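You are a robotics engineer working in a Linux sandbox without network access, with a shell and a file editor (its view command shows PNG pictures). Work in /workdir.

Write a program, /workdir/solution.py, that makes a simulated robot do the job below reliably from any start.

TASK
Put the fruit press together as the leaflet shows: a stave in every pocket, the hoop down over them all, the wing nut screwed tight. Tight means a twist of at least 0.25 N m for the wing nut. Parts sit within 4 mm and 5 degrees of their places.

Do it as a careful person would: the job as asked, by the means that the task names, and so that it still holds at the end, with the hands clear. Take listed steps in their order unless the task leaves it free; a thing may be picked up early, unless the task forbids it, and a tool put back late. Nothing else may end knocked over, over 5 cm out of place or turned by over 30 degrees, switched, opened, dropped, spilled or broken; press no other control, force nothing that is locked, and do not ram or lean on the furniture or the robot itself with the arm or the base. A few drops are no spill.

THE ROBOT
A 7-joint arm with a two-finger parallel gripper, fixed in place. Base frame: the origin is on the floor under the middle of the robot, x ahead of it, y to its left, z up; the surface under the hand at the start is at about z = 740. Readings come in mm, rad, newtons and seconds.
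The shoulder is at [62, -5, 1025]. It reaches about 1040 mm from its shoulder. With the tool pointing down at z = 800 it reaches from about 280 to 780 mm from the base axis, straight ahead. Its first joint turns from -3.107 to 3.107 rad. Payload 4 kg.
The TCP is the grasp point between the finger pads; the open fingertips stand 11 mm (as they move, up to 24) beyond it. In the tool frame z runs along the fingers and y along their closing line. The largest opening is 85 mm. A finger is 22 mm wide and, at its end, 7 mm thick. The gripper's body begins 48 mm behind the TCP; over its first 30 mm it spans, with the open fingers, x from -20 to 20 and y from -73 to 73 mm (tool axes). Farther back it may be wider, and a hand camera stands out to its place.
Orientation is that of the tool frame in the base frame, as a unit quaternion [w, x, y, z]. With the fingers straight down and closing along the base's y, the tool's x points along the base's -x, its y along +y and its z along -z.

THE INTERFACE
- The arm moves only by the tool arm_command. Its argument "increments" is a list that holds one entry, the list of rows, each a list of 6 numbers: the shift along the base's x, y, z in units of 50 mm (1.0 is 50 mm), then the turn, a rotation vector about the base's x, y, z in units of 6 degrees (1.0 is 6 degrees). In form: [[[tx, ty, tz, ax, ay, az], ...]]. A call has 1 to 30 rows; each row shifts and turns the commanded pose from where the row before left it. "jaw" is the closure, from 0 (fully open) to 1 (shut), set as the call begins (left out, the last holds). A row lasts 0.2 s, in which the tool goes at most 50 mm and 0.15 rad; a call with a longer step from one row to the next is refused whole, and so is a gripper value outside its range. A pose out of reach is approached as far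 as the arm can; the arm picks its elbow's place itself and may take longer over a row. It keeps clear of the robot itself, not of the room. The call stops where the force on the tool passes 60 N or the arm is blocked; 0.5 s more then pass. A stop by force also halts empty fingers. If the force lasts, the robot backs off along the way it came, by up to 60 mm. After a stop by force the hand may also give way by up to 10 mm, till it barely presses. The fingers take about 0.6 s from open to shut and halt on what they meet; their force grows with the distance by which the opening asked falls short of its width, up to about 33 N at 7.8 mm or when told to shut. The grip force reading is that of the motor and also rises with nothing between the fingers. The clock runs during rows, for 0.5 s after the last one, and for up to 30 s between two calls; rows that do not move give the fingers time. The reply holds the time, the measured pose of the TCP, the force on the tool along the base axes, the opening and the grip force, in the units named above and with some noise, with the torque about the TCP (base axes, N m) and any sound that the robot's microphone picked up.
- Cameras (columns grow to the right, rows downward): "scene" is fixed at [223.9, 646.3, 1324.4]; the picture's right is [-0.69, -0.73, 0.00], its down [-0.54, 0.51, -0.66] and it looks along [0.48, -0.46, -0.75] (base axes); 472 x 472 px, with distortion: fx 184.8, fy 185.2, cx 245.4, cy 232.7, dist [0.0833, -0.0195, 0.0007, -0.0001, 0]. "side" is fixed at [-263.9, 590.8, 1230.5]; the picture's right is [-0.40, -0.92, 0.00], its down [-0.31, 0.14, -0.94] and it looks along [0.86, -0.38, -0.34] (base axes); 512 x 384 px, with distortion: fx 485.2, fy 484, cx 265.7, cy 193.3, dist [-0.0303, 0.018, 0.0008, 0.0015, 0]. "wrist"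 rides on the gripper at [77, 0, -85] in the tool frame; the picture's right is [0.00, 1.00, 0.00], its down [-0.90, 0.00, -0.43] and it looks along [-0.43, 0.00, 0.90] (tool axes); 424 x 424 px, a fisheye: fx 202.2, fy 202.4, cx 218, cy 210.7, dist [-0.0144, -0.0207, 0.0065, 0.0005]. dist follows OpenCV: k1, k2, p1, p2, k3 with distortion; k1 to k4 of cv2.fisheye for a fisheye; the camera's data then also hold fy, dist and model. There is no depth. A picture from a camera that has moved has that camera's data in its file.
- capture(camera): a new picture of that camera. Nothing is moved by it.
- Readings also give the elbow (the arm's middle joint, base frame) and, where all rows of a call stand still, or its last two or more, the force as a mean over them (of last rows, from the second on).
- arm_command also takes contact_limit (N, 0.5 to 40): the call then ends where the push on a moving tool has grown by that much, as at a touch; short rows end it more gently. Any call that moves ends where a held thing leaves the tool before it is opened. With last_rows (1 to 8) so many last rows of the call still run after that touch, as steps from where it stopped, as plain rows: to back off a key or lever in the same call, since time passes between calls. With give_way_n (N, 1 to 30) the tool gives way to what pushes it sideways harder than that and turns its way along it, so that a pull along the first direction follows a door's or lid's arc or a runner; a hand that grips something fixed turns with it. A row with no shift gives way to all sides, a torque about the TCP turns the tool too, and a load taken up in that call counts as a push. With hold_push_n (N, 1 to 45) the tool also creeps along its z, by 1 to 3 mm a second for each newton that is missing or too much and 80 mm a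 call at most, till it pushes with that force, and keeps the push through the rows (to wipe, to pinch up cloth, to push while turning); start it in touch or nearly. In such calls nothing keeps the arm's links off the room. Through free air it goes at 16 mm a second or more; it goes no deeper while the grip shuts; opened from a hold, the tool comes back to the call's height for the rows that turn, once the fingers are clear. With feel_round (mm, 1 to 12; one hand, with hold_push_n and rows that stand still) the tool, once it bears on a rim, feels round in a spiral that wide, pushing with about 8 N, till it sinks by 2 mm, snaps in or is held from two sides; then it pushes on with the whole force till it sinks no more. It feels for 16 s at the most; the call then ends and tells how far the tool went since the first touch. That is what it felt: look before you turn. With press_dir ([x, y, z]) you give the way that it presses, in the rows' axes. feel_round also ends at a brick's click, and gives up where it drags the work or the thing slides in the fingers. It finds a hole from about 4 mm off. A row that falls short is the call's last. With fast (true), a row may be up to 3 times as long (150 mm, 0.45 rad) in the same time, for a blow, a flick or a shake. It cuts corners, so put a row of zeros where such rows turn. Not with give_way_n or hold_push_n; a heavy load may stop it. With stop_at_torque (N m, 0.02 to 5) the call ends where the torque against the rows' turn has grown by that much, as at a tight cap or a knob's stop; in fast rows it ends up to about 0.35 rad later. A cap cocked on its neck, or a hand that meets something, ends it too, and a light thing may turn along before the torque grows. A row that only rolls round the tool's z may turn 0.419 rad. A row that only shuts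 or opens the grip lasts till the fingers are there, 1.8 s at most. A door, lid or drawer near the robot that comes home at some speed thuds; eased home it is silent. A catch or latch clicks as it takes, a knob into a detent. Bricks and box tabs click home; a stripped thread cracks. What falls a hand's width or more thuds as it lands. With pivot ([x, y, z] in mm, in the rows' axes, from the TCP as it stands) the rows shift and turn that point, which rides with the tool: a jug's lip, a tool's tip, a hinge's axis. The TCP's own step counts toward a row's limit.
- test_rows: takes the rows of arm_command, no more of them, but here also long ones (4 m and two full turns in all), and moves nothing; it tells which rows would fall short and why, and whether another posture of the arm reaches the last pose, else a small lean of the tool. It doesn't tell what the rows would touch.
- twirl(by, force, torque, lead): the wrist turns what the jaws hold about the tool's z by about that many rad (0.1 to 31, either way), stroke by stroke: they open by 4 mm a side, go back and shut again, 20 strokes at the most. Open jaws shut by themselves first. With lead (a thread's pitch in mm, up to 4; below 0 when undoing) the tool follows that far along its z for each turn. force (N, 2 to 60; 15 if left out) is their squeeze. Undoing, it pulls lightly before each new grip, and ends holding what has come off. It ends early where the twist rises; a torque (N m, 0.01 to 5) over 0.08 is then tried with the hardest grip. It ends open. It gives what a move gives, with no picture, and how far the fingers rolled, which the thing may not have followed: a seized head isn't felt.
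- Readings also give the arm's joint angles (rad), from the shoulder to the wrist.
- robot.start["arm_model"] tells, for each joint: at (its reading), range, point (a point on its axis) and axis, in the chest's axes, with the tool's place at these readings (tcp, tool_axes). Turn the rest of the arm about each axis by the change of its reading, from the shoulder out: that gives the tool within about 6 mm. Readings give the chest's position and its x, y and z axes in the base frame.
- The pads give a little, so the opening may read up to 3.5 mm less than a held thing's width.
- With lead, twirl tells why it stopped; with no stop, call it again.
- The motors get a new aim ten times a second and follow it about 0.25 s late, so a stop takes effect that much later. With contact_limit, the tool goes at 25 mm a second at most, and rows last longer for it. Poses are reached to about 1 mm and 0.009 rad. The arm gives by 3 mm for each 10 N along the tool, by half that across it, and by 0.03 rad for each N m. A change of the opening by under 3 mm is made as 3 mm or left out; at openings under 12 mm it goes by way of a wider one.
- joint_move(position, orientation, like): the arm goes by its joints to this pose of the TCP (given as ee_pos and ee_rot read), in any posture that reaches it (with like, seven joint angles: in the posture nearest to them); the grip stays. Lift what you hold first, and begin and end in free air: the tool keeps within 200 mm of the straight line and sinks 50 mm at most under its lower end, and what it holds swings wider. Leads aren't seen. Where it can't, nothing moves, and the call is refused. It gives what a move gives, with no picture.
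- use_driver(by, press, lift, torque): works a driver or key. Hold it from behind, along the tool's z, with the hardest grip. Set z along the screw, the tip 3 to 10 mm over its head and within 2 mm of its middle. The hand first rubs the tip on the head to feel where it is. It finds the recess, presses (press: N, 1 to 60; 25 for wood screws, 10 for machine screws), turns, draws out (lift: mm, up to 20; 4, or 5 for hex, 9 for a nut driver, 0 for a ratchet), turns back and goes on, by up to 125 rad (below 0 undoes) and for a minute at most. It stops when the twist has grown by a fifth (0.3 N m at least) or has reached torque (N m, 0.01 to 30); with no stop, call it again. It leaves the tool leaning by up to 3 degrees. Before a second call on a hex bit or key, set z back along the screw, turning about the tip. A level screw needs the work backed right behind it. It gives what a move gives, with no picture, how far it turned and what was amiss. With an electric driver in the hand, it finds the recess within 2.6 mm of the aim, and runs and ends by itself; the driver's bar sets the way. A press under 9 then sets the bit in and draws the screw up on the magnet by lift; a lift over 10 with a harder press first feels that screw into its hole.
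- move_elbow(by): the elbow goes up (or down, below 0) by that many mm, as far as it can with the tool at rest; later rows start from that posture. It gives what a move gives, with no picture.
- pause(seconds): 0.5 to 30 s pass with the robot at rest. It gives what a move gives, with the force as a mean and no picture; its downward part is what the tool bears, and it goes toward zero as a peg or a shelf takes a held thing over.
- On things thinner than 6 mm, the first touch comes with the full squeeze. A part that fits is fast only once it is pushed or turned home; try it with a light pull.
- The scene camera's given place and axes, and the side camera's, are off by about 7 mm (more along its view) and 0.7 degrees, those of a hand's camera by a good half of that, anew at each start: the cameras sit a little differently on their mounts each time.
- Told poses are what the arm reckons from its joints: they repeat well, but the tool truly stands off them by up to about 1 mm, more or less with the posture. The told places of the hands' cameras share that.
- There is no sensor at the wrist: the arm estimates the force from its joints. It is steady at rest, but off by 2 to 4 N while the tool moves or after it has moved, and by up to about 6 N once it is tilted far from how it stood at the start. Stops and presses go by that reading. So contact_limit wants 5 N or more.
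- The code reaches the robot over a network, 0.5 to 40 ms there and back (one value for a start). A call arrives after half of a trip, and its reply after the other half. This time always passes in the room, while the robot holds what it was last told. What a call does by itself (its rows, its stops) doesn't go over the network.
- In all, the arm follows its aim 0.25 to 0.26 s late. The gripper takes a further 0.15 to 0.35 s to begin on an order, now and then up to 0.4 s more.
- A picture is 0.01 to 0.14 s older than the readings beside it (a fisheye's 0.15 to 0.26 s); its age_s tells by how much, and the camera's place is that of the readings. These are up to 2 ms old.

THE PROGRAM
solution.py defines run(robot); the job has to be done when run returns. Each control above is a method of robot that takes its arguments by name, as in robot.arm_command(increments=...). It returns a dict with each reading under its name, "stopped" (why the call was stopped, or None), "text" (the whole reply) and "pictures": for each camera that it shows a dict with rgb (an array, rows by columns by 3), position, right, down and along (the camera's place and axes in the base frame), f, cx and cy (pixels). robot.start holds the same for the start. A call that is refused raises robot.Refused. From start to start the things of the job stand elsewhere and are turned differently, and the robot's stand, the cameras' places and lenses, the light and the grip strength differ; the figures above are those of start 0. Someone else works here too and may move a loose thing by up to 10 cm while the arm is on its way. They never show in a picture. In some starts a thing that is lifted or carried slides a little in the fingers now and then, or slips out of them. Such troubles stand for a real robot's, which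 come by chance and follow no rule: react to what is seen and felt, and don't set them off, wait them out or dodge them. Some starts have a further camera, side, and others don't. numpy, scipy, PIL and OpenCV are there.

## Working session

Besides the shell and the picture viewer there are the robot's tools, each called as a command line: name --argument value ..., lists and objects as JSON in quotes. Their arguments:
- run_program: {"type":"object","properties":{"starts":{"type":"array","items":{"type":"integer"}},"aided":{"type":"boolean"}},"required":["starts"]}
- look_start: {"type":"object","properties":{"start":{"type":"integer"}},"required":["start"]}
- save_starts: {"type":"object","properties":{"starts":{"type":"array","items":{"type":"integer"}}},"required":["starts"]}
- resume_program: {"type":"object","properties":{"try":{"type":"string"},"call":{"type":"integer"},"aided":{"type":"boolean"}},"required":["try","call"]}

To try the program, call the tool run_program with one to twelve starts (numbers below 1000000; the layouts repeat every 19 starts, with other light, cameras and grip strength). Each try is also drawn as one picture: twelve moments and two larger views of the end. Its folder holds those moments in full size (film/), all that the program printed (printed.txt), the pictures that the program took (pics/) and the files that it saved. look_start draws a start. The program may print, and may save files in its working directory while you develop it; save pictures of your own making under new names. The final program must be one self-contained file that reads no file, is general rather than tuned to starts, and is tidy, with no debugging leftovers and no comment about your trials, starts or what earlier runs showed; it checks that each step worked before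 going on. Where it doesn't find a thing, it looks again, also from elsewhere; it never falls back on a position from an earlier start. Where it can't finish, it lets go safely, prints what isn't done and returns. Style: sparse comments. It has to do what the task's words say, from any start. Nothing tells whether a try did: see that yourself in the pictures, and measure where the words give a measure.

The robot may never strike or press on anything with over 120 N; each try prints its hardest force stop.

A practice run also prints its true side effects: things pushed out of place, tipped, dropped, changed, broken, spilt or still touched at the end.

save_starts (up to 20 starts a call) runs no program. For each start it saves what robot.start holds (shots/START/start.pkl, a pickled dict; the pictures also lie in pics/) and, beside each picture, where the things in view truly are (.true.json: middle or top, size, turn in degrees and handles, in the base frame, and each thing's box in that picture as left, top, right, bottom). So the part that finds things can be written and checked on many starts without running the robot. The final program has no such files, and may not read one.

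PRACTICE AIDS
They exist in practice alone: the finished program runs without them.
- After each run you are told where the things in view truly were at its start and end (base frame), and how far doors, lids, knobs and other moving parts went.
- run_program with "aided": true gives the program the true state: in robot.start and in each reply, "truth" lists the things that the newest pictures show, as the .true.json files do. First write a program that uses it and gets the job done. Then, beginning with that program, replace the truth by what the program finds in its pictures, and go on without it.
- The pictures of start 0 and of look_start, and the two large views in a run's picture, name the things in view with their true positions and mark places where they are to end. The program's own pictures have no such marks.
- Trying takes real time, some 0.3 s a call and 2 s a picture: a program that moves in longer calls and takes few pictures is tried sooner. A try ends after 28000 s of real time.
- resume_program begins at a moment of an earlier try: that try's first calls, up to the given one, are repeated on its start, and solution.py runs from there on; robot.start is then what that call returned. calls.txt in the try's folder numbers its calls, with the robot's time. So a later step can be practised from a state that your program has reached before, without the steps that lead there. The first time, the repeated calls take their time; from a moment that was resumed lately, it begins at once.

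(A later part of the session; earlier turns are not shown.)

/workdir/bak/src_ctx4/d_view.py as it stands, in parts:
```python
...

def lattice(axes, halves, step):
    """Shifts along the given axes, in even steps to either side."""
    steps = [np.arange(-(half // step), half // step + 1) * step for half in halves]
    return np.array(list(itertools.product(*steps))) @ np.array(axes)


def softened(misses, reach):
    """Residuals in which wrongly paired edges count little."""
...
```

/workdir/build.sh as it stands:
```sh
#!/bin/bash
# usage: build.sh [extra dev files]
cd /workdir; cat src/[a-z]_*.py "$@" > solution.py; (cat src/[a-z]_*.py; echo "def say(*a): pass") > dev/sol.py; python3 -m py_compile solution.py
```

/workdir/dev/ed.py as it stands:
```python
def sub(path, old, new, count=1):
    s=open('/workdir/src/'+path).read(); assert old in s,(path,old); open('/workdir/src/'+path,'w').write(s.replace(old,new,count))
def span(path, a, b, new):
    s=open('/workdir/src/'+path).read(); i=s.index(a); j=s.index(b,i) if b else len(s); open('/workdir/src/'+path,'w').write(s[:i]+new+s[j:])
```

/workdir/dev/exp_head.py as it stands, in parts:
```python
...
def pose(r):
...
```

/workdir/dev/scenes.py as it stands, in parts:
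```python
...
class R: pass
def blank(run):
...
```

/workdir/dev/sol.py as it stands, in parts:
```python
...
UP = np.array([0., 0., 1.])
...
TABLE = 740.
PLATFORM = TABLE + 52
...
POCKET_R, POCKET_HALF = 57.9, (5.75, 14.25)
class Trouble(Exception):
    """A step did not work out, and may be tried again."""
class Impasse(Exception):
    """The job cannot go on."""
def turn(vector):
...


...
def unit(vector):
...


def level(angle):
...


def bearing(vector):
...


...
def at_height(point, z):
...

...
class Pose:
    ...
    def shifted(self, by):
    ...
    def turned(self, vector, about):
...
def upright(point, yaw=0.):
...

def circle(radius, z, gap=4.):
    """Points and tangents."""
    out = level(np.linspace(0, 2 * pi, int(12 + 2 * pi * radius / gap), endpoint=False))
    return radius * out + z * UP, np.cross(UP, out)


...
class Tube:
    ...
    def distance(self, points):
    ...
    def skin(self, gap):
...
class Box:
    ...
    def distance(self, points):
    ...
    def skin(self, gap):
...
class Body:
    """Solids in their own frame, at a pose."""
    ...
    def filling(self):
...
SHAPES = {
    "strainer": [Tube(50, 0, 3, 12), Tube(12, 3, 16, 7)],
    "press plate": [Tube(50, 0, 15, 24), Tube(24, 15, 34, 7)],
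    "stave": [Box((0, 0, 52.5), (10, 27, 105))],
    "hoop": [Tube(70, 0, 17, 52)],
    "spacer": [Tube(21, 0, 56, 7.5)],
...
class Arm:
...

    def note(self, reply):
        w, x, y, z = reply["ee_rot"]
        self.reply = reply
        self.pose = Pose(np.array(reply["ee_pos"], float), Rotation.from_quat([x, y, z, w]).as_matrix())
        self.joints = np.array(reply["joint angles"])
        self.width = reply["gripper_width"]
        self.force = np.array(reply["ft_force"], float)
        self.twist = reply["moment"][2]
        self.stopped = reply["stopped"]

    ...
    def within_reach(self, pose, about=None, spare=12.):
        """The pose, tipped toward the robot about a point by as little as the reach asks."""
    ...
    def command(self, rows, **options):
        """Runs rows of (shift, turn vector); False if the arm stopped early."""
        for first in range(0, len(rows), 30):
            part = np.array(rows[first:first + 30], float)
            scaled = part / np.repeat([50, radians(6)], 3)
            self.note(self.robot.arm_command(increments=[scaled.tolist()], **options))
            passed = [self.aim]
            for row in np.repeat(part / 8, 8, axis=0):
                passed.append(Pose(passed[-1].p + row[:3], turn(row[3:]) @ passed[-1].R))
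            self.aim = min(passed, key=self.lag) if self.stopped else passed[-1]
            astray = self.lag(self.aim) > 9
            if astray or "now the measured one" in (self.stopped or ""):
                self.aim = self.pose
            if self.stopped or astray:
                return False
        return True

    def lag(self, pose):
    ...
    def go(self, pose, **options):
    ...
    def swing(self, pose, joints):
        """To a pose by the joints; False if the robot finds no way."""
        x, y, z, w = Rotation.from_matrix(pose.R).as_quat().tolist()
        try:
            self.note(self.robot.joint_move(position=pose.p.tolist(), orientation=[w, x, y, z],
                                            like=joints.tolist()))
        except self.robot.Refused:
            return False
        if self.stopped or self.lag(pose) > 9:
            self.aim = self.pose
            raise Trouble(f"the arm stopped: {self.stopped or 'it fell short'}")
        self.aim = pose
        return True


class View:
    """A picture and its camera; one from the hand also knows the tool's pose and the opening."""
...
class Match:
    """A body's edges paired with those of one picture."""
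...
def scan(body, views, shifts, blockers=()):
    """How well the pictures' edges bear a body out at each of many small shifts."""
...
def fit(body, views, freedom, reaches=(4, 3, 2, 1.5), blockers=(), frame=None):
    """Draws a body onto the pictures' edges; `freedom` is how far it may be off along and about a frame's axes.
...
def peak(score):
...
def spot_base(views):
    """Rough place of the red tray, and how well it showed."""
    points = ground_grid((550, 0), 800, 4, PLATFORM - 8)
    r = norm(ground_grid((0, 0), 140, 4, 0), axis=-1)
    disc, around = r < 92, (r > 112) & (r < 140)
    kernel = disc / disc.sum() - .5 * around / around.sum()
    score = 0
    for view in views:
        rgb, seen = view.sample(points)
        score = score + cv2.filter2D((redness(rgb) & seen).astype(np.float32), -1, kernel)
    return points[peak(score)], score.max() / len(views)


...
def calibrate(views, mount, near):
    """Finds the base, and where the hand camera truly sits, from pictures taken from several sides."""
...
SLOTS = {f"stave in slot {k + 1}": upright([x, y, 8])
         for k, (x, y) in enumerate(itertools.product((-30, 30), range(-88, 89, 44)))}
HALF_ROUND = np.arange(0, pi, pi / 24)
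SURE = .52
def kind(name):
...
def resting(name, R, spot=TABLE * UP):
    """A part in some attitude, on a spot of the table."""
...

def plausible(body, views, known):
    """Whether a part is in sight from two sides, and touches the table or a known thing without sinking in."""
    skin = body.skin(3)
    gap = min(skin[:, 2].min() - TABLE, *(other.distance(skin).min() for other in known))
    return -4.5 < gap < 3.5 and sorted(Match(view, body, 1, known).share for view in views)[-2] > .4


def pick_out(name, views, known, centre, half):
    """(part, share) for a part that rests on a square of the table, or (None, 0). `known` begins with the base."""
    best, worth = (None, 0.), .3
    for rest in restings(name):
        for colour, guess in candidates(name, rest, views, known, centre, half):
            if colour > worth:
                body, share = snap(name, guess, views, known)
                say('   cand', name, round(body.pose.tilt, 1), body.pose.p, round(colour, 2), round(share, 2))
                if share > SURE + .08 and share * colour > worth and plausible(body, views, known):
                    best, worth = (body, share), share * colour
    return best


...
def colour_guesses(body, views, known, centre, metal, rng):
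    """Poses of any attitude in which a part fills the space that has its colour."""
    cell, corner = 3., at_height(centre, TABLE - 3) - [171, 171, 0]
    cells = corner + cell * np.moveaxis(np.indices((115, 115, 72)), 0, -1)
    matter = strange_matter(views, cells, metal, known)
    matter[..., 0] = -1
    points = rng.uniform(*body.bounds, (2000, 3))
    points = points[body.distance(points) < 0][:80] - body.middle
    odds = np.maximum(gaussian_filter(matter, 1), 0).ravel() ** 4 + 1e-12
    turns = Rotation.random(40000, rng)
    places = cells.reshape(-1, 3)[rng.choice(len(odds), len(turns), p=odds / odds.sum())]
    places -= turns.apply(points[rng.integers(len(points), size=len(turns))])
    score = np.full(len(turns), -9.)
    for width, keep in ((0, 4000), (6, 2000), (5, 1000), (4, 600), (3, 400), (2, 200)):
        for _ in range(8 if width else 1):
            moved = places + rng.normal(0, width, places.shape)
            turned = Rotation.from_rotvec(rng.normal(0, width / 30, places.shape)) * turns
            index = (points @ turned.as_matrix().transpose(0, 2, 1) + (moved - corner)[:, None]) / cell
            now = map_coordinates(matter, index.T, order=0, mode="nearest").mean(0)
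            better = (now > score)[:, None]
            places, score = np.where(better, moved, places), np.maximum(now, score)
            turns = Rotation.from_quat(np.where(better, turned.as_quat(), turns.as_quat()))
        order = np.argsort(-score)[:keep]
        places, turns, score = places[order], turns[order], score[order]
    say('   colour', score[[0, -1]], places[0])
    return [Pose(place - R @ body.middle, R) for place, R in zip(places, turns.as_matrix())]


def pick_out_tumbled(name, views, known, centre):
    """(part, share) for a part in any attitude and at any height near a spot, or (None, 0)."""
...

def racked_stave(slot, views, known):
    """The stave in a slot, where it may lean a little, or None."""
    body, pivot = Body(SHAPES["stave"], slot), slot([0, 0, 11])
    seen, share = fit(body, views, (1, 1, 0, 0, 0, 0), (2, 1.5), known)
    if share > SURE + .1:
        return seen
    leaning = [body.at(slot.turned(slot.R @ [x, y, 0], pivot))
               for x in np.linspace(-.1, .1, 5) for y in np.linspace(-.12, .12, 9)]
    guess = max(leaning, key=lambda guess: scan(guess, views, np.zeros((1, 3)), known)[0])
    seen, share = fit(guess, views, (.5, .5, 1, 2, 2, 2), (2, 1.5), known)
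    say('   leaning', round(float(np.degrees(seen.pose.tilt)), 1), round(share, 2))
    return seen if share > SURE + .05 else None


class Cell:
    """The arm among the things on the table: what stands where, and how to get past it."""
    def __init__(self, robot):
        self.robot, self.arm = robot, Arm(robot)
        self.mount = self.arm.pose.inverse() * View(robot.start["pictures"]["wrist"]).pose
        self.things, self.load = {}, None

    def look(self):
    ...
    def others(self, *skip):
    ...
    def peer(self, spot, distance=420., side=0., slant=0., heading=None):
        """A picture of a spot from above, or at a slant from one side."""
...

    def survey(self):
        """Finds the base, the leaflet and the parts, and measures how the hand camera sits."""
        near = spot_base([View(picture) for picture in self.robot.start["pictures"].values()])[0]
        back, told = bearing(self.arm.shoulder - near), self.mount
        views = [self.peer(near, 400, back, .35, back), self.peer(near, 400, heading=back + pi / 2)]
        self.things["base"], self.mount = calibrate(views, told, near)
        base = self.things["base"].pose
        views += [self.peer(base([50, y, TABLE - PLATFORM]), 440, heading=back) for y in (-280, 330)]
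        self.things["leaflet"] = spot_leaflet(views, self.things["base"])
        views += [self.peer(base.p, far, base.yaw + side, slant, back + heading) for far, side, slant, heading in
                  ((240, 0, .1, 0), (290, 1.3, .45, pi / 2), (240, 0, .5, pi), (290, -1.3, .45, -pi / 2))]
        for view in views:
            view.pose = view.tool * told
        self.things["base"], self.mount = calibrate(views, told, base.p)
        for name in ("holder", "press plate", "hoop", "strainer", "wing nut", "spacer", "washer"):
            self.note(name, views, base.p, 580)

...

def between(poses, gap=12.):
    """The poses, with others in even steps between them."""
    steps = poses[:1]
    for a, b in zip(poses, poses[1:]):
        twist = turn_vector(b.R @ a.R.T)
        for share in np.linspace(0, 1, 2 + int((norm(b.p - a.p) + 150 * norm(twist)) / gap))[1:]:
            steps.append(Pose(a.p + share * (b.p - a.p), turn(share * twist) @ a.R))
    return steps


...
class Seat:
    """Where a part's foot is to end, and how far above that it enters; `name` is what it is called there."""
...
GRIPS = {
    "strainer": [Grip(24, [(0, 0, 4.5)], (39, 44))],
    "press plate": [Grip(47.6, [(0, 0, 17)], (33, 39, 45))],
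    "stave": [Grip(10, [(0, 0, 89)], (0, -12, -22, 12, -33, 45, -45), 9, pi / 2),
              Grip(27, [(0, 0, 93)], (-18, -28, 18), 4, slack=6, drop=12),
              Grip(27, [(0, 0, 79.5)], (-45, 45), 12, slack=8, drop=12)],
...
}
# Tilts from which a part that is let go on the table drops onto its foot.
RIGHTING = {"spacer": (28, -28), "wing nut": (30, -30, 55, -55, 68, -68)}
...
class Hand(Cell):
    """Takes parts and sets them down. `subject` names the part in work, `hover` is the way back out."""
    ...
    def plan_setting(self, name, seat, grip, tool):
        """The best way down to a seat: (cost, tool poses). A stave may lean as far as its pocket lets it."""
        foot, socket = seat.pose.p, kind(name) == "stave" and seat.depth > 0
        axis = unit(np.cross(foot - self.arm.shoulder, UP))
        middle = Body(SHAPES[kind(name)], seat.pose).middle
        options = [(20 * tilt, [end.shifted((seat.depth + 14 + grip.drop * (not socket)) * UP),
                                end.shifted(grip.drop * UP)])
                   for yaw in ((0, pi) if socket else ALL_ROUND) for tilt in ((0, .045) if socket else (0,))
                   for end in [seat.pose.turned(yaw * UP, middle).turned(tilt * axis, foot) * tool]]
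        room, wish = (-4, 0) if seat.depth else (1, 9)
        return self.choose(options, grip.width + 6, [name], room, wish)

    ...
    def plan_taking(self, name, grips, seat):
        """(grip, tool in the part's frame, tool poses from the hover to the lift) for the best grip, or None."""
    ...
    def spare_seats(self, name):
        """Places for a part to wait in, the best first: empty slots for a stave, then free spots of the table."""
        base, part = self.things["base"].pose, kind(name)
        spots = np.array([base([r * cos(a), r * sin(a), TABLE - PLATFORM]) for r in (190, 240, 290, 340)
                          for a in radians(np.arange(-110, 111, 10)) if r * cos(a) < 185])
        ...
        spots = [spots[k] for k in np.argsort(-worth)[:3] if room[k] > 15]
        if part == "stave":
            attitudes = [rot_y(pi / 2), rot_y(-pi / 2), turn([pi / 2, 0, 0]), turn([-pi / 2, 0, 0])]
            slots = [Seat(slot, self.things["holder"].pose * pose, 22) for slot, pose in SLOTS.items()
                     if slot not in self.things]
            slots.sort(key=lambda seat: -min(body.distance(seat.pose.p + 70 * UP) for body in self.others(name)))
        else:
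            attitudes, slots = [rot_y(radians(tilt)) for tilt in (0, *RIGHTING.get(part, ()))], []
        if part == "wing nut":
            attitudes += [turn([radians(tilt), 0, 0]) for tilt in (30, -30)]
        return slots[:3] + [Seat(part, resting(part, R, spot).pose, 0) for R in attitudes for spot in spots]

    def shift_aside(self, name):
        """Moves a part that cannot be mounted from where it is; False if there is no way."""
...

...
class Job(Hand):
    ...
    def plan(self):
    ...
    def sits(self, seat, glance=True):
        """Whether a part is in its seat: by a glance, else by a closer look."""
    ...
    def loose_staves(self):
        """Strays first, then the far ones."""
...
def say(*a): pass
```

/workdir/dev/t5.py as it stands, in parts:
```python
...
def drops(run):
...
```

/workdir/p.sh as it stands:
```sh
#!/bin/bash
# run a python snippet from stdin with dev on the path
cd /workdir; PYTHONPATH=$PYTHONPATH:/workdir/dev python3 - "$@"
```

```bash
cd /workdir; ./p.sh <<'E'
from ed import *
sub('b_solids.py','def circle','''def lattice(axes, halves, step):
    """Shifts along the given axes, in even steps to either side."""
    steps = [np.arange(-(half // step), half // step + 1) * step for half in halves]
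    return np.array(list(itertools.product(*steps))) @ np.array(axes)


def circle''')
sub('c_arm.py','astray = self.lag(self.aim) > 9','astray = self.lag(self.aim) > 16')
sub('c_arm.py','self.lag(pose) > 9','self.lag(pose) > 16')
sub('f_parts.py','HALF_ROUND =','''POCKETS = {f"stave in pocket {k + 1}": upright([0, 0, 0], (k + .5) * pi / 5) * upright([POCKET_R, 0, -22])
           for k in range(10)}
HALF_ROUND =''')
span('f_parts.py','def plausible','def pick_out(','''def plausible(body, views, known):
    """Whether a part is in sight from two sides, and touches the table or a known thing without sinking in."""
    def gaps(points):
        return np.min([points[:, 2] - TABLE, *(other.distance(points) for other in known)], 0)

    return (gaps(body.skin(3)).min() < 3.5 and (gaps(body.filling()) < -1).mean() < .2
            and sorted(Match(view, body, 1, known).share for view in views)[-2] > .4)


''')
sub('f_parts.py','''    points = rng.uniform(*body.bounds, (2000, 3))
    points = points[body.distance(points) < 0][:80] - body.middle
''','''    points = rng.choice(body.filling(), 80) - body.middle
''')
span('f_parts.py','def racked_stave',None,'''def socketed_stave(socket, views, known):
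    """The stave in a slot or pocket, where it may lean or stick up, or None."""
    body = Body(SHAPES["stave"], socket)
    seen, share = fit(body, views, (1, 1, 0, 0, 0, 0), (2, 1.5), known)
    if share > SURE + .14:
        return seen
    heights = np.arange(0, 24, 2.)[:, None] * UP
    leaning = [socket.turned(socket.R @ [x, y, 0], socket([0, 0, 16]))
               for x in np.linspace(-.15, .15, 7) for y in np.linspace(-.16, .16, 9)]
    which, where = peak(np.array([scan(body.at(pose), views, heights, known) for pose in leaning]))
    other, better = fit(body.at(leaning[which].shifted(heights[where])), views, (1, 1, 1, 2, 2, 4), (2, 1.5), known)
    say('   socket', round(share, 2), other.middle, round(float(np.degrees(other.pose.tilt)), 1), round(better, 2))
    staves = [stave for stave in known if stave.solids is body.solids]
    if better > max(share, SURE) + .06 and all(stave.distance(other.filling()).min() > -2 for stave in staves):
        return other
    return seen if share > SURE else None


''')
sub('g_cell.py','''        self.things, self.load = {}, None
''','''        self.things, self.last_seen, self.load, self.just_found = {}, {}, None, False
''')
span('g_cell.py','    def survey','        base = self.things["base"].pose\n        views +=','''    def locate_base(self):
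        """Finds the base from the first pictures, else from over the table; returns the pictures taken of it."""
        views, shoulder = [View(picture) for picture in self.robot.start["pictures"].values()], self.arm.shoulder
        for angle in (0, .7, -.7, None):
            near = spot_base(views)
            back = bearing(shoulder - near)
            with contextlib.suppress(Trouble):
                views = [self.peer(near, 400, back, .35, back), self.peer(near, 400, heading=back + pi / 2)]
                self.things["base"], self.mount = calibrate(views, self.mount, near)
                return views
            if angle is not None:
                views = [self.peer(at_height(shoulder + 570 * level(angle), TABLE), 480)]
        raise Impasse("the base is not to be found")

    def survey(self):
        """Finds the base, the leaflet and the parts, and measures how the hand camera sits."""
        told = self.mount
        views = self.locate_base()
''')
sub('g_cell.py','''        base = self.things["base"].pose
        views += [self.peer(base([50''','''        base = self.things["base"].pose
        back = bearing(self.arm.shoulder - base.p)
        views += [self.peer(base([50''')
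sub('e_base.py','''    return points[peak(score)], score.max() / len(views)''','''    return points[peak(score)]''')
sub('e_base.py','Rough place of the red tray, and how well it showed.','Rough place of the red tray.')
span('g_cell.py','    def note(self','def between','''    def staves(self):
        return [name for name in self.things if kind(name) == "stave"]

    def note(self, name, views, centre, half, tumbled=False):
        """Enters a part if the pictures show it, the holder with the staves that stand in it."""
        body, share = pick_out(name, views, self.others(), centre, half)
        if tumbled and name != "holder":
            other, better = pick_out_tumbled(name, views, self.others(), centre)
            body = other if better > share + .08 else body
        if name == "stave" and not body:
            pockets = [self.things["base"].pose * pose for key, pose in POCKETS.items() if key not in self.things]
            found = (socketed_stave(pose, views, self.others()) for pose in pockets if norm(pose.p - centre) < 200)
            body = next(filter(None, found), None)
        if body and name == "stave":
            name = f"stave astray {len(self.staves())}"
        if body:
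            self.things[name] = body
            say('  noted', name, body.middle, round(float(np.degrees(body.pose.tilt))), self.truly(name, body))
        if body and name == "holder":
            self.things.update({slot: Body(SHAPES["stave"], body.pose * pose) for slot, pose in SLOTS.items()})
            for slot in SLOTS:
                stave = socketed_stave(self.things.pop(slot).pose, views, self.others())
                if stave:
                    self.things[slot] = stave
        return body

    def forget(self, name):
        """Gives up what is known of a part; with one stave, of all the loose ones and of their holder."""
        self.things.pop(name, None)
        if kind(name) == "stave" and "holder" in self.things:
            self.last_seen["holder"] = self.things.pop("holder").pose.p
            for stave in set(self.staves()) - set(POCKETS):
                del self.things[stave]

    def look_round(self, spot, distance, sides=(1.2, -1.2)):
        """Pictures of a spot from above and from some sides."""
        outward = bearing(spot - self.things["base"].pose.p + unit(self.arm.shoulder - spot))
        return [self.peer(spot, distance)] + [self.peer(spot, distance, outward + side, .5) for side in sides]

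    def find(self, name, anywhere=True):
        """Looks for a part where it was last, there again from other sides, then all over the table."""
        base, views = self.things["base"].pose, []
        near = at_height(self.last_seen.get(name, base.p), TABLE)
        looks = [(near, (1.2, -1.2)), (near, (0, 2.4, -2.4))]
        if anywhere:
            spots = [base([40, y, TABLE - PLATFORM]) for y in (0, -330, 360)]
            looks += [(spot, (1.2, -1.2)) for spot in sorted(spots, key=lambda spot: norm(spot - near))]
        for spot, sides in looks:
            views = views[-4:] + self.look_round(spot, 340, sides)
            self.just_found = bool(self.note(name, views, spot, 300, tumbled=True))
            if self.just_found:
                return
        if anywhere:
            raise Impasse(f"the {name} is not to be found")


''')
span('h_job.py','# Tilts from which','HOPS =','''# The attitudes in which a part may be left on the table: it stays so, or drops onto its foot.
ATTITUDES = {
    "stave": [(0, 90, 0), (0, -90, 0), (90, 0, 0), (-90, 0, 0)],
    "spacer": [(0, tilt, 0) for tilt in (0, 28, -28)],
    "wing nut": [(0, tilt, 0) for tilt in (0, 55, -55, 68, -68)] + [(30, 0, 0), (-30, 0, 0)],
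}
''')
span('h_job.py','        if part == "stave":\n            attitudes','    def shift_aside','''        slots = [Seat(slot, self.things["holder"].pose * pose, 22) for slot, pose in SLOTS.items()
                 if part == "stave" and slot not in self.things]
        slots.sort(key=lambda seat: -min(body.distance(seat.pose.p + 70 * UP) for body in self.others(name)))
        return slots[:3] + [Seat(part, resting(part, turn(radians(attitude)), spot).pose, 0)
                            for attitude in ATTITUDES.get(part, [(0, 0, 0)]) for spot in spots]

''')
sub('h_job.py','middle = Body(SHAPES[kind(name)], seat.pose).middle','middle = foot if seat.depth else Body(SHAPES[kind(name)], seat.pose).middle')
E
sed -i "s/\['pictures'\].values()\])\[0\]/['pictures'].values()])/" dev/scenes.py; grep -n spot_base dev/scenes.py; cat > dev/fault.py <<'E'


# ---- development only: let go of parts on the way, to exercise the recovery
_ODDS={'stave':.35,'strainer':.0,'press plate':.15,'hoop':.5,'spacer':1.,'washer':.7,'wing nut':1.}
_enter=Hand.enter
def _faulty_enter(c,seat):
    if not hasattr(c,'rng'): c.rng=np.random.default_rng(int(abs(c.robot.start['pictures']['scene']['position'][0])*1000)); c.tried=set()
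    rng,arm,part=c.rng,c.arm,kind(seat.name)
    if seat.name in c.tried or seat.name not in c.seats or not seat.depth: return _enter(c,seat)
    c.tried.add(seat.name)
    if rng.uniform()>_ODDS[part]: return _enter(c,seat)
    far=rng.uniform(0,120) if rng.uniform()<.85 else rng.uniform(120,300)
    def swing(pose,joints):
        del arm.swing
        a=arm.aim; d=norm(pose.p-a.p); P=between([a,pose],3); n=int(min(1,far/d)*(len(P)-1)); step=rng.uniform(10,30)
        def at(k): return Pose(P[min(k,len(P)-1)].p,a.R)
        arm.go(arm.within_reach(at(n)),rest=0)
        arm.go(arm.within_reach(at(n+int(step*len(P)/d*3))),step=step,rest=1,jaw=1-(arm.width+(30 if part=='hoop' else 5))/85)
        say('DROPPED',part,c.foot(),round(far),round(step))
        raise Trouble('injected slip')
    arm.swing=swing
    return _enter(c,seat)
Hand.enter=_faulty_enter
E
./build.sh dev/spy.py dev/fault.py dev/record.py; python3 -m pyflakes dev/sol.py 2>&1 | head; cat > dev/t6.py <<'E'
from t5 import *
import scenes
sol.say=print; Cell.truly=lambda *a:''
for s,k in ((20,2),(29,1),(17,2)):
    held,foot,V,things,tr=list(drops(f'016_start{s}'))[k]
    c=scenes.blank(f'016_start{s}'); c.things=things; c.plan(); t0=time.time()
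    print('==',s,foot,[(t['centre'],t['tilt']) for t in tr if t['tilt']>3])
    if s==29: c.forget('stave'); c.note('holder',V,foot,300)
    else: c.note('stave',V,at_height(foot,740),300,True)
    print(len(c.staves()),c.loose_staves(),round(time.time()-t0))
    seat=[x for x in c.seats.values() if x.name not in c.things and kind(x.name)=='stave'][0]
    for name in [n for n in c.loose_staves() if c.things[n].pose.tilt>.03]:
        p=c.plan_taking(name,GRIPS['stave'],seat); print(name,p and (p[0],p[2][1].R[:,2]),round(time.time()-t0))
E
./p.sh < dev/t6.py
```

```text
8:    near=spot_base([View(p) for p in c.robot.start['pictures'].values()])
python3.13: No module named pyflakes
== 20 [609.16 189.42 840.4 ] [([603.0, 192.0, 834.0], 9)]
   cand stave 0.0 [595.65 298.37 740.  ] 0.7 0.48
   cand stave 0.0 [697.7 247.5 740. ] 0.63 0.36
   cand stave 0.0 [507.93 360.51 740.  ] 0.6 0.69
   colour [0.22 0.13] [581.31 411.17 881.58]
   tumbled stave [(array([578., 216., 837.]), 25, 0.44), (array([588., 211., 866.]), 43, 0.46), (array([589., 199., 862.]), 43, 0.48), (array([580., 214., 842.]), 143, 0.39)]
   socket 0.43 [603.91 191.56 832.66] 9.8 0.8
  noted stave astray 7 [603.91 191.56 832.66] 10 
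8 ['stave astray 7', 'stave in slot 2', 'stave in slot 1'] 9
stave astray 7 (Grip(width=10, spots=[(0, 0, 89)], leans=(0, -12, -22, 12, -33, 45, -45), inset=9, heading=1.5707963267948966, slack=12.0, drop=0.0, axes=(0, 0, 0)), array([ 0.47, -0.24, -0.85])) 9
== 29 [330.37 503.91 857.7 ] [([327.0, 502.0, 801.0], 6)]
   cand holder 0.0 [356.79 519.03 740.  ] 0.72 0.84
   cand holder 0.0 [368.19 499.45 740.  ] 0.63 0.55
   cand holder 0.0 [345.52 538.18 740.  ] 0.61 0.53
  noted holder [356.79 519.03 755.  ] 0 
   socket 0.6 [327.56 502.16 801.77] 7.0 0.78
   socket 0.41 [306.83 545.3  807.06] 7.0 0.55
   socket 0.4 [288.12 577.14 801.25] 7.1 0.5
   socket 0.26 [419.57 458.84 800.96] 11.8 0.43
   socket 0.3 [399.22 494.99 800.5 ] 9.0 0.48
   socket 0.37 [380.69 527.79 798.69] 11.6 0.48
   socket 0.31 [358.51 564.72 799.65] 13.7 0.53
   socket 0.34 [335.93 602.86 802.02] 12.7 0.5
9 ['stave in slot 3', 'stave in slot 2', 'stave in slot 1'] 6
stave in slot 3 (Grip(width=10, spots=[(0, 0, 89)], leans=(0, -12, -22, 12, -33, 45, -45), inset=9, heading=1.5707963267948966, slack=12.0, drop=0.0, axes=(0, 0, 0)), array([ 0.1 ,  0.07, -0.99])) 6
== 17 [523.47 348.54 841.  ] [([492.0, 325.0, 745.0], 90), ([465.0, 544.0, 745.0], 90)]
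   cand stave 0.0 [671.04 583.71 740.  ] 0.61 0.41
   cand stave 0.0 [379.79 455.31 740.  ] 0.61 0.55
   cand stave 0.0 [383.57 477.94 740.  ] 0.57 0.41
   cand stave 1.6 [529.94 288.75 745.  ] 0.93 0.84
   cand stave 1.6 [517.37 537.32 745.  ] 0.8 0.91
   colour [0.98 0.93] [495.09 326.38 752.09]
   tumbled stave [(array([492., 326., 744.]), 90, 0.86), (array([492., 325., 744.]), 90, 0.87), (array([492., 326., 744.]), 90, 0.86), (array([492., 325., 744.]), 90, 0.87)]
  noted stave astray 8 [492.44 325.49 745.  ] 90 
9 ['stave astray 8', 'stave in slot 5'] 9
stave astray 8 None 9
```

```bash
cd /workdir; ./p.sh <<'E'
from ed import *
sub('f_parts.py','if better > max(share, SURE) + .06 and all(','if better > max(share + .06, SURE + .11) and all(')
E
./build.sh dev/spy.py dev/fault.py dev/record.py
```

```text
(no output)
```

run_program --starts '[38,40,42,44,46,49,51,53]' --aided true

```text
start 38: the program ran to its end; ended at 1528 s after 726 calls; force stops 0; side effects: none; picture: runs/018_start38/film.png
truly, at the start (base frame, mm): oak stave middle [274.0, 397.0, 800.0], turned -37.0 degrees; oak stave middle [309.0, 370.0, 800.0], turned -37.0 degrees; oak stave middle [344.0, 344.0, 800.0], turned -37.0 degrees; oak stave middle [379.0, 318.0, 800.0], turned -37.0 degrees; oak stave middle [415.0, 291.0, 800.0], turned -37.0 degrees; oak stave middle [309.0, 445.0, 800.0], turned -37.0 degrees; oak stave middle [345.0, 418.0, 800.0], turned -37.0 degrees; oak stave middle [380.0, 392.0, 800.0], turned -37.0 degrees; oak stave middle [415.0, 366.0, 800.0], turned -37.0 degrees; oak stave middle [450.0, 339.0, 800.0], turned -37.0 degrees; strainer disc middle [464.0, 144.0, 748.0], turned 41.0 degrees; press plate middle [756.0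, 0.0, 757.0], turned -144.0 degrees; spacer block middle [887.0, 217.0, 768.0], turned -61.0 degrees; thrust washer middle [575.0, 11.0, 745.0], turned 153.0 degrees; top hoop middle [979.0, 59.0, 748.0], turned -15.0 degrees; wing nut middle [675.0, 127.0, 753.0], turned -147.0 degrees
truly, at the end (base frame, mm): 
stave in pocket 4: injected slip
stave in pocket 6: injected slip
stave in pocket 3: injected slip
stave in pocket 7: injected slip
stave in pocket 2: injected slip
stave in pocket 1: injected slip
stave in pocket 10: the arm stopped: stopped in row 2: the arm was blocked (hand on something outside); the commanded pose is now the measured one
stave in pocket 10: the arm stopped: stopped in row 7: the arm was blocked (hand on something outside); the commanded pose is now the measured one
stave in pocket 10: the arm stopped: stopped in row 3: the arm was blocked (hand on something outside); the commanded pose is now the measured one
stave in pocket 10: the arm stopped: stopped in row 4: the arm was blocked (hand on something outside); the commanded pose is now the measured one
stave in pocket 10: the arm stopped: stopped in row 4: the arm was blocked (hand on something outside); the commanded pose is now the measured one
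Stopped: the stave is not to be found. Not done: stave in pocket 10, hoop, spacer, washer, wing nut, tightening.
calls 726 real 1321 s cpu 274 s

start 40: the program ran to its end; ended at 1023 s after 485 calls; force stops 0; side effects: none; picture: runs/018_start40/film.png
truly, at the start (base frame, mm): oak stave middle [181.0, 512.0, 800.0], turned -65.0 degrees; oak stave middle [200.0, 472.0, 800.0], turned -65.0 degrees; oak stave middle [219.0, 433.0, 800.0], turned -65.0 degrees; oak stave middle [237.0, 393.0, 800.0], turned -65.0 degrees; oak stave middle [256.0, 353.0, 800.0], turned -65.0 degrees; oak stave middle [235.0, 538.0, 800.0], turned -65.0 degrees; oak stave middle [254.0, 498.0, 800.0], turned -65.0 degrees; oak stave middle [273.0, 458.0, 800.0], turned -65.0 degrees; oak stave middle [292.0, 418.0, 800.0], turned -65.0 degrees; oak stave middle [310.0, 378.0, 800.0], turned -65.0 degrees; strainer disc middle [522.0, 156.0, 748.0], turned -155.0 degrees; press plate middle [654.0, -95.0, 757.0], turned 18.0 degrees; spacer block middle [363.0, 280.0, 768.0], turned 106.0 degrees; thrust washer middle [647.0, 319.0, 745.0], turned -29.0 degrees; top hoop middle [822.0, 39.0, 748.0], turned 119.0 degrees; wing nut middle [345.0, 598.0, 753.0], turned 66.0 degrees
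truly, at the end (base frame, mm): oak stave middle [181.0, 512.0, 800.0], turned -65.0 degrees; oak stave middle [200.0, 472.0, 800.0], turned -65.0 degrees; oak stave middle [218.0, 433.0, 800.0], turned -65.0 degrees; oak stave middle [237.0, 393.0, 800.0], turned -65.0 degrees; oak stave middle [256.0, 353.0, 800.0], turned -65.0 degrees; oak stave middle [546.0, 338.0, 823.0], turned -63.0 degrees; oak stave middle [557.0, 79.0, 753.0], turned -60.0 degrees; oak stave middle [273.0, 458.0, 800.0], turned -65.0 degrees; oak stave middle [292.0, 418.0, 800.0], turned -65.0 degrees; oak stave middle [310.0, 378.0, 800.0], turned -65.0 degrees; strainer disc middle [496.0, 312.0, 800.0], turned -152.0 degrees; press plate middle [495.0, 311.0, 825.0], turned 63.0 degrees; spacer block middle [363.0, 280.0, 768.0], turned 106.0 degrees; thrust washer middle [647.0, 319.0, 745.0], turned -29.0 degrees; top hoop middle [822.0, 39.0, 748.0], turned 119.0 degrees; wing nut middle [345.0, 598.0, 753.0], turned 66.0 degrees
stave in pocket 6: injected slip
Stopped: too many setbacks at the stave in pocket 6. Not done: stave in pocket 6, stave in pocket 4, stave in pocket 7, stave in pocket 3, stave in pocket 8, stave in pocket 2, stave in pocket 9, stave in pocket 1, stave in pocket 10, hoop, spacer, washer, wing nut, tightening.
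calls 485 real 883 s cpu 183 s

start 42: the program ran to its end; ended at 1636 s after 753 calls; force stops 0; side effects: none; picture: runs/018_start42/film.png
truly, at the start (base frame, mm): oak stave middle [284.0, 467.0, 800.0], turned -8.0 degrees; oak stave middle [327.0, 460.0, 800.0], turned -8.0 degrees; oak stave middle [371.0, 454.0, 800.0], turned -8.0 degrees; oak stave middle [414.0, 448.0, 800.0], turned -8.0 degrees; oak stave middle [458.0, 441.0, 800.0], turned -8.0 degrees; oak stave middle [293.0, 526.0, 800.0], turned -8.0 degrees; oak stave middle [336.0, 520.0, 800.0], turned -8.0 degrees; oak stave middle [380.0, 513.0, 800.0], turned -8.0 degrees; oak stave middle [423.0, 507.0, 800.0], turned -8.0 degrees; oak stave middle [467.0, 500.0, 800.0], turned -8.0 degrees; strainer disc middle [548.0, 84.0, 748.0], turned -122.0 degrees; press plate middle [714.0, -101.0, 757.0], turned 137.0 degrees; spacer block middle [413.0, 198.0, 768.0], turned 147.0 degrees; thrust washer middle [443.0, 142.0, 745.0], turned -35.0 degrees; top hoop middle [770.0, 103.0, 748.0], turned -24.0 degrees; wing nut middle [305.0, 285.0, 753.0], turned 170.0 degrees
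truly, at the end (base frame, mm): 
stave in pocket 6: injected slip
stave in pocket 7: injected slip
stave in pocket 7: the arm stopped: stopped in row 4: the force on the tool changed by as much as was asked; the commanded pose now lies on the row's line, as far along as the tool got
stave in pocket 9: injected slip
stave in pocket 1: injected slip
Stopped: the stave is not to be found. Not done: stave in pocket 10, hoop, spacer, washer, wing nut, tightening.
calls 753 real 1484 s cpu 395 s

start 44: the program ran to its end; ended at 1080 s after 551 calls; force stops 0; side effects: none; picture: runs/018_start44/film.png
truly, at the start (base frame, mm): oak stave middle [328.0, 486.0, 800.0], turned -24.0 degrees; oak stave middle [368.0, 468.0, 800.0], turned -24.0 degrees; oak stave middle [409.0, 450.0, 800.0], turned -24.0 degrees; oak stave middle [449.0, 432.0, 800.0], turned -24.0 degrees; oak stave middle [489.0, 414.0, 800.0], turned -24.0 degrees; oak stave middle [353.0, 541.0, 800.0], turned -24.0 degrees; oak stave middle [393.0, 523.0, 800.0], turned -24.0 degrees; oak stave middle [433.0, 505.0, 800.0], turned -24.0 degrees; oak stave middle [473.0, 486.0, 800.0], turned -24.0 degrees; oak stave middle [513.0, 468.0, 800.0], turned -24.0 degrees; strainer disc middle [655.0, 92.0, 748.0], turned 134.0 degrees; press plate middle [771.0, -30.0, 757.0], turned 23.0 degrees; spacer block middle [713.0, 197.0, 768.0], turned -11.0 degrees; thrust washer middle [497.0, 290.0, 745.0], turned -154.0 degrees; top hoop middle [883.0, 115.0, 748.0], turned 3.0 degrees; wing nut middle [320.0, 354.0, 753.0], turned 169.0 degrees
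truly, at the end (base frame, mm): 
stave in pocket 5: injected slip
stave in pocket 6: injected slip
stave in pocket 4: injected slip
stave in pocket 7: injected slip
stave in pocket 3: injected slip
stave in pocket 8: injected slip
Stopped: no way to take the stave. Not done: stave in pocket 2, stave in pocket 9, stave in pocket 1, stave in pocket 10, hoop, spacer, washer, wing nut, tightening.
calls 551 real 906 s cpu 153 s

start 46: the program ran to its end; ended at 993 s after 482 calls; force stops 0; side effects: none; picture: runs/018_start46/film.png
truly, at the start (base frame, mm): oak stave middle [497.0, 266.0, 800.0], turned -106.0 degrees; oak stave middle [485.0, 224.0, 800.0], turned -106.0 degrees; oak stave middle [473.0, 181.0, 800.0], turned -106.0 degrees; oak stave middle [462.0, 139.0, 800.0], turned -106.0 degrees; oak stave middle [450.0, 96.0, 800.0], turned -106.0 degrees; oak stave middle [555.0, 250.0, 800.0], turned -106.0 degrees; oak stave middle [543.0, 207.0, 800.0], turned -106.0 degrees; oak stave middle [531.0, 165.0, 800.0], turned -106.0 degrees; oak stave middle [519.0, 123.0, 800.0], turned -106.0 degrees; oak stave middle [507.0, 80.0, 800.0], turned -106.0 degrees; strainer disc middle [507.0, -118.0, 748.0], turned 80.0 degrees; press plate middle [454.0, -281.0, 757.0], turned 136.0 degrees; spacer block middle [704.0, -91.0, 768.0], turned -170.0 degrees; thrust washer middle [453.0, 7.0, 745.0], turned -123.0 degrees; top hoop middle [751.0, -259.0, 748.0], turned 148.0 degrees; wing nut middle [566.0, 461.0, 753.0], turned -108.0 degrees
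truly, at the end (base frame, mm): oak stave middle [675.0, 2.0, 823.0], turned -108.0 degrees; oak stave middle [654.0, 67.0, 823.0], turned 144.0 degrees; oak stave middle [650.0, 175.0, 755.0], turned 38.0 degrees; oak stave middle [620.0, 78.0, 823.0], turned 180.0 degrees; oak stave middle [620.0, -38.0, 823.0], turned 0.0 degrees; oak stave middle [555.0, 136.0, 753.0], turned -18.0 degrees; oak stave middle [675.0, 37.0, 823.0], turned -72.0 degrees; oak stave middle [599.0, 225.0, 745.0], turned -2.0 degrees; oak stave middle [624.0, 163.0, 745.0], turned -43.0 degrees; oak stave middle [654.0, -27.0, 823.0], turned -144.0 degrees; strainer disc middle [620.0, 19.0, 800.0], turned 56.0 degrees; press plate middle [620.0, 20.0, 825.0], turned 136.0 degrees; spacer block middle [704.0, -91.0, 768.0], turned -170.0 degrees; thrust washer middle [453.0, 7.0, 745.0], turned -123.0 degrees; top hoop middle [751.0, -259.0, 748.0], turned 148.0 degrees; wing nut middle [566.0, 461.0, 753.0], turned -108.0 degrees
stave in pocket 6: injected slip
stave in pocket 5: injected slip
stave in pocket 7: injected slip
stave in pocket 4: injected slip
stave in pocket 4: the fingers met something
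stave in pocket 8: injected slip
stave in pocket 3: injected slip
Stopped: no way to take the stave. Not done: stave in pocket 9, stave in pocket 2, stave in pocket 10, stave in pocket 1, hoop, spacer, washer, wing nut, tightening.
calls 482 real 881 s cpu 179 s

start 49: the program ran to its end; ended at 1115 s after 543 calls; force stops 0; side effects: none; picture: runs/018_start49/film.png
truly, at the start (base frame, mm): oak stave middle [395.0, 525.0, 800.0], turned -51.0 degrees; oak stave middle [422.0, 490.0, 800.0], turned -51.0 degrees; oak stave middle [450.0, 456.0, 800.0], turned -51.0 degrees; oak stave middle [478.0, 422.0, 800.0], turned -51.0 degrees; oak stave middle [506.0, 388.0, 800.0], turned -51.0 degrees; oak stave middle [441.0, 562.0, 800.0], turned -51.0 degrees; oak stave middle [469.0, 528.0, 800.0], turned -51.0 degrees; oak stave middle [497.0, 494.0, 800.0], turned -51.0 degrees; oak stave middle [525.0, 460.0, 800.0], turned -51.0 degrees; oak stave middle [552.0, 426.0, 800.0], turned -51.0 degrees; strainer disc middle [359.0, 185.0, 748.0], turned -61.0 degrees; press plate middle [654.0, 82.0, 757.0], turned 106.0 degrees; spacer block middle [723.0, 177.0, 768.0], turned -32.0 degrees; thrust washer middle [737.0, -87.0, 745.0], turned -74.0 degrees; top hoop middle [876.0, 9.0, 748.0], turned 161.0 degrees; wing nut middle [386.0, 383.0, 753.0], turned 148.0 degrees
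truly, at the end (base frame, mm): oak stave middle [395.0, 525.0, 800.0], turned -51.0 degrees; oak stave middle [422.0, 490.0, 800.0], turned -51.0 degrees; oak stave middle [450.0, 456.0, 800.0], turned -51.0 degrees; oak stave middle [478.0, 422.0, 800.0], turned -51.0 degrees; oak stave middle [506.0, 388.0, 800.0], turned -51.0 degrees; oak stave middle [617.0, 267.0, 823.0], turned -63.0 degrees; oak stave middle [623.0, 232.0, 823.0], turned -99.0 degrees; oak stave middle [544.0, 2.0, 745.0], turned 91.0 degrees; oak stave middle [525.0, 460.0, 800.0], turned -51.0 degrees; oak stave middle [552.0, 426.0, 800.0], turned -51.0 degrees; strainer disc middle [565.0, 241.0, 800.0], turned 17.0 degrees; press plate middle [566.0, 240.0, 825.0], turned 115.0 degrees; spacer block middle [723.0, 177.0, 768.0], turned -32.0 degrees; thrust washer middle [737.0, -87.0, 745.0], turned -74.0 degrees; top hoop middle [876.0, 9.0, 748.0], turned 161.0 degrees; wing nut middle [386.0, 383.0, 753.0], turned 148.0 degrees
stave in pocket 6: injected slip
stave in pocket 6: no way to set the stave down
stave in pocket 6: no way to set the stave down
stave in pocket 6: no way to set the stave down
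stave in pocket 6: no way to set the stave down
stave in pocket 6: no way to set the stave down
stave in pocket 6: no way to set the stave down
Stopped: too many setbacks at the stave in pocket 6. Not done: stave in pocket 6, stave in pocket 3, stave in pocket 7, stave in pocket 2, stave in pocket 8, stave in pocket 1, stave in pocket 9, stave in pocket 10, hoop, spacer, washer, wing nut, tightening.
calls 543 real 918 s cpu 176 s

start 51: the program ran to its end; ended at 662 s after 341 calls; force stops 0; side effects: none; picture: runs/018_start51/film.png
truly, at the start (base frame, mm): oak stave middle [537.0, 410.0, 800.0], turned -66.0 degrees; oak stave middle [555.0, 370.0, 800.0], turned -66.0 degrees; oak stave middle [572.0, 330.0, 800.0], turned -66.0 degrees; oak stave middle [590.0, 289.0, 800.0], turned -66.0 degrees; oak stave middle [608.0, 249.0, 800.0], turned -66.0 degrees; oak stave middle [592.0, 434.0, 800.0], turned -66.0 degrees; oak stave middle [610.0, 394.0, 800.0], turned -66.0 degrees; oak stave middle [627.0, 354.0, 800.0], turned -66.0 degrees; oak stave middle [645.0, 314.0, 800.0], turned -66.0 degrees; oak stave middle [663.0, 273.0, 800.0], turned -66.0 degrees; strainer disc middle [419.0, -157.0, 748.0], turned 12.0 degrees; press plate middle [412.0, -303.0, 757.0], turned -4.0 degrees; spacer block middle [683.0, -7.0, 768.0], turned -52.0 degrees; thrust washer middle [350.0, 107.0, 745.0], turned -167.0 degrees; top hoop middle [596.0, -188.0, 748.0], turned 4.0 degrees; wing nut middle [409.0, 201.0, 753.0], turned 19.0 degrees
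truly, at the end (base frame, mm): oak stave middle [570.0, 12.0, 823.0], turned -180.0 degrees; oak stave middle [536.0, 116.0, 823.0], turned -144.0 degrees; oak stave middle [536.0, 23.0, 823.0], turned -36.0 degrees; oak stave middle [515.0, 88.0, 823.0], turned -108.0 degrees; oak stave middle [534.0, 176.0, 745.0], turned -68.0 degrees; oak stave middle [625.0, 88.0, 823.0], turned -72.0 degrees; oak stave middle [625.0, 52.0, 823.0], turned -108.0 degrees; oak stave middle [604.0, 116.0, 823.0], turned -36.0 degrees; oak stave middle [605.0, 23.0, 823.0], turned 36.0 degrees; oak stave middle [570.0, 128.0, 823.0], turned -180.0 degrees; strainer disc middle [571.0, 70.0, 800.0], turned 7.0 degrees; press plate middle [571.0, 69.0, 825.0], turned -4.0 degrees; spacer block middle [683.0, -7.0, 768.0], turned -52.0 degrees; thrust washer middle [350.0, 107.0, 745.0], turned -167.0 degrees; top hoop middle [596.0, -188.0, 748.0], turned 4.0 degrees; wing nut middle [409.0, 201.0, 753.0], turned 19.0 degrees
stave in pocket 10: injected slip
stave in pocket 1: injected slip
Stopped: no way to take the stave. Not done: stave in pocket 1, hoop, spacer, washer, wing nut, tightening.
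calls 341 real 585 s cpu 77 s

start 53: the program ran to its end; ended at 1086 s after 506 calls; force stops 0; side effects: none; picture: runs/018_start53/film.png
truly, at the start (base frame, mm): oak stave middle [389.0, -51.0, 800.0], turned -81.0 degrees; oak stave middle [396.0, -95.0, 800.0], turned -81.0 degrees; oak stave middle [403.0, -138.0, 800.0], turned -81.0 degrees; oak stave middle [411.0, -181.0, 800.0], turned -81.0 degrees; oak stave middle [418.0, -225.0, 800.0], turned -81.0 degrees; oak stave middle [449.0, -42.0, 800.0], turned -81.0 degrees; oak stave middle [456.0, -85.0, 800.0], turned -81.0 degrees; oak stave middle [463.0, -128.0, 800.0], turned -81.0 degrees; oak stave middle [470.0, -172.0, 800.0], turned -81.0 degrees; oak stave middle [477.0, -215.0, 800.0], turned -81.0 degrees; strainer disc middle [397.0, -681.0, 748.0], turned 1.0 degrees; press plate middle [430.0, -371.0, 757.0], turned 70.0 degrees; spacer block middle [639.0, -424.0, 768.0], turned 9.0 degrees; thrust washer middle [644.0, -170.0, 745.0], turned -26.0 degrees; top hoop middle [641.0, -573.0, 748.0], turned -58.0 degrees; wing nut middle [552.0, -46.0, 753.0], turned -126.0 degrees
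truly, at the end (base frame, mm): oak stave middle [515.0, -348.0, 823.0], turned 108.0 degrees; oak stave middle [569.0, -272.0, 823.0], turned 0.0 degrees; oak stave middle [510.0, -281.0, 795.0], turned -53.0 degrees; oak stave middle [604.0, -283.0, 823.0], turned 144.0 degrees; oak stave middle [536.0, -377.0, 823.0], turned -36.0 degrees; oak stave middle [455.0, -651.0, 745.0], turned -126.0 degrees; oak stave middle [570.0, -388.0, 823.0], turned 180.0 degrees; oak stave middle [625.0, -312.0, 823.0], turned -72.0 degrees; oak stave middle [603.0, -377.0, 823.0], turned -144.0 degrees; oak stave middle [625.0, -348.0, 823.0], turned -108.0 degrees; strainer disc middle [570.0, -329.0, 800.0], turned 71.0 degrees; press plate middle [570.0, -331.0, 825.0], turned 36.0 degrees; spacer block middle [386.0, -485.0, 768.0], turned 21.0 degrees; thrust washer middle [644.0, -170.0, 745.0], turned -26.0 degrees; top hoop middle [641.0, -574.0, 748.0], turned -58.0 degrees; wing nut middle [552.0, -46.0, 753.0], turned -126.0 degrees
stave in pocket 3: injected slip
stave in pocket 2: injected slip
stave in pocket 8: injected slip
Stopped: no way to take the stave. Not done: stave in pocket 9, stave in pocket 10, hoop, spacer, washer, wing nut, tightening.
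calls 506 real 934 s cpu 168 s
```

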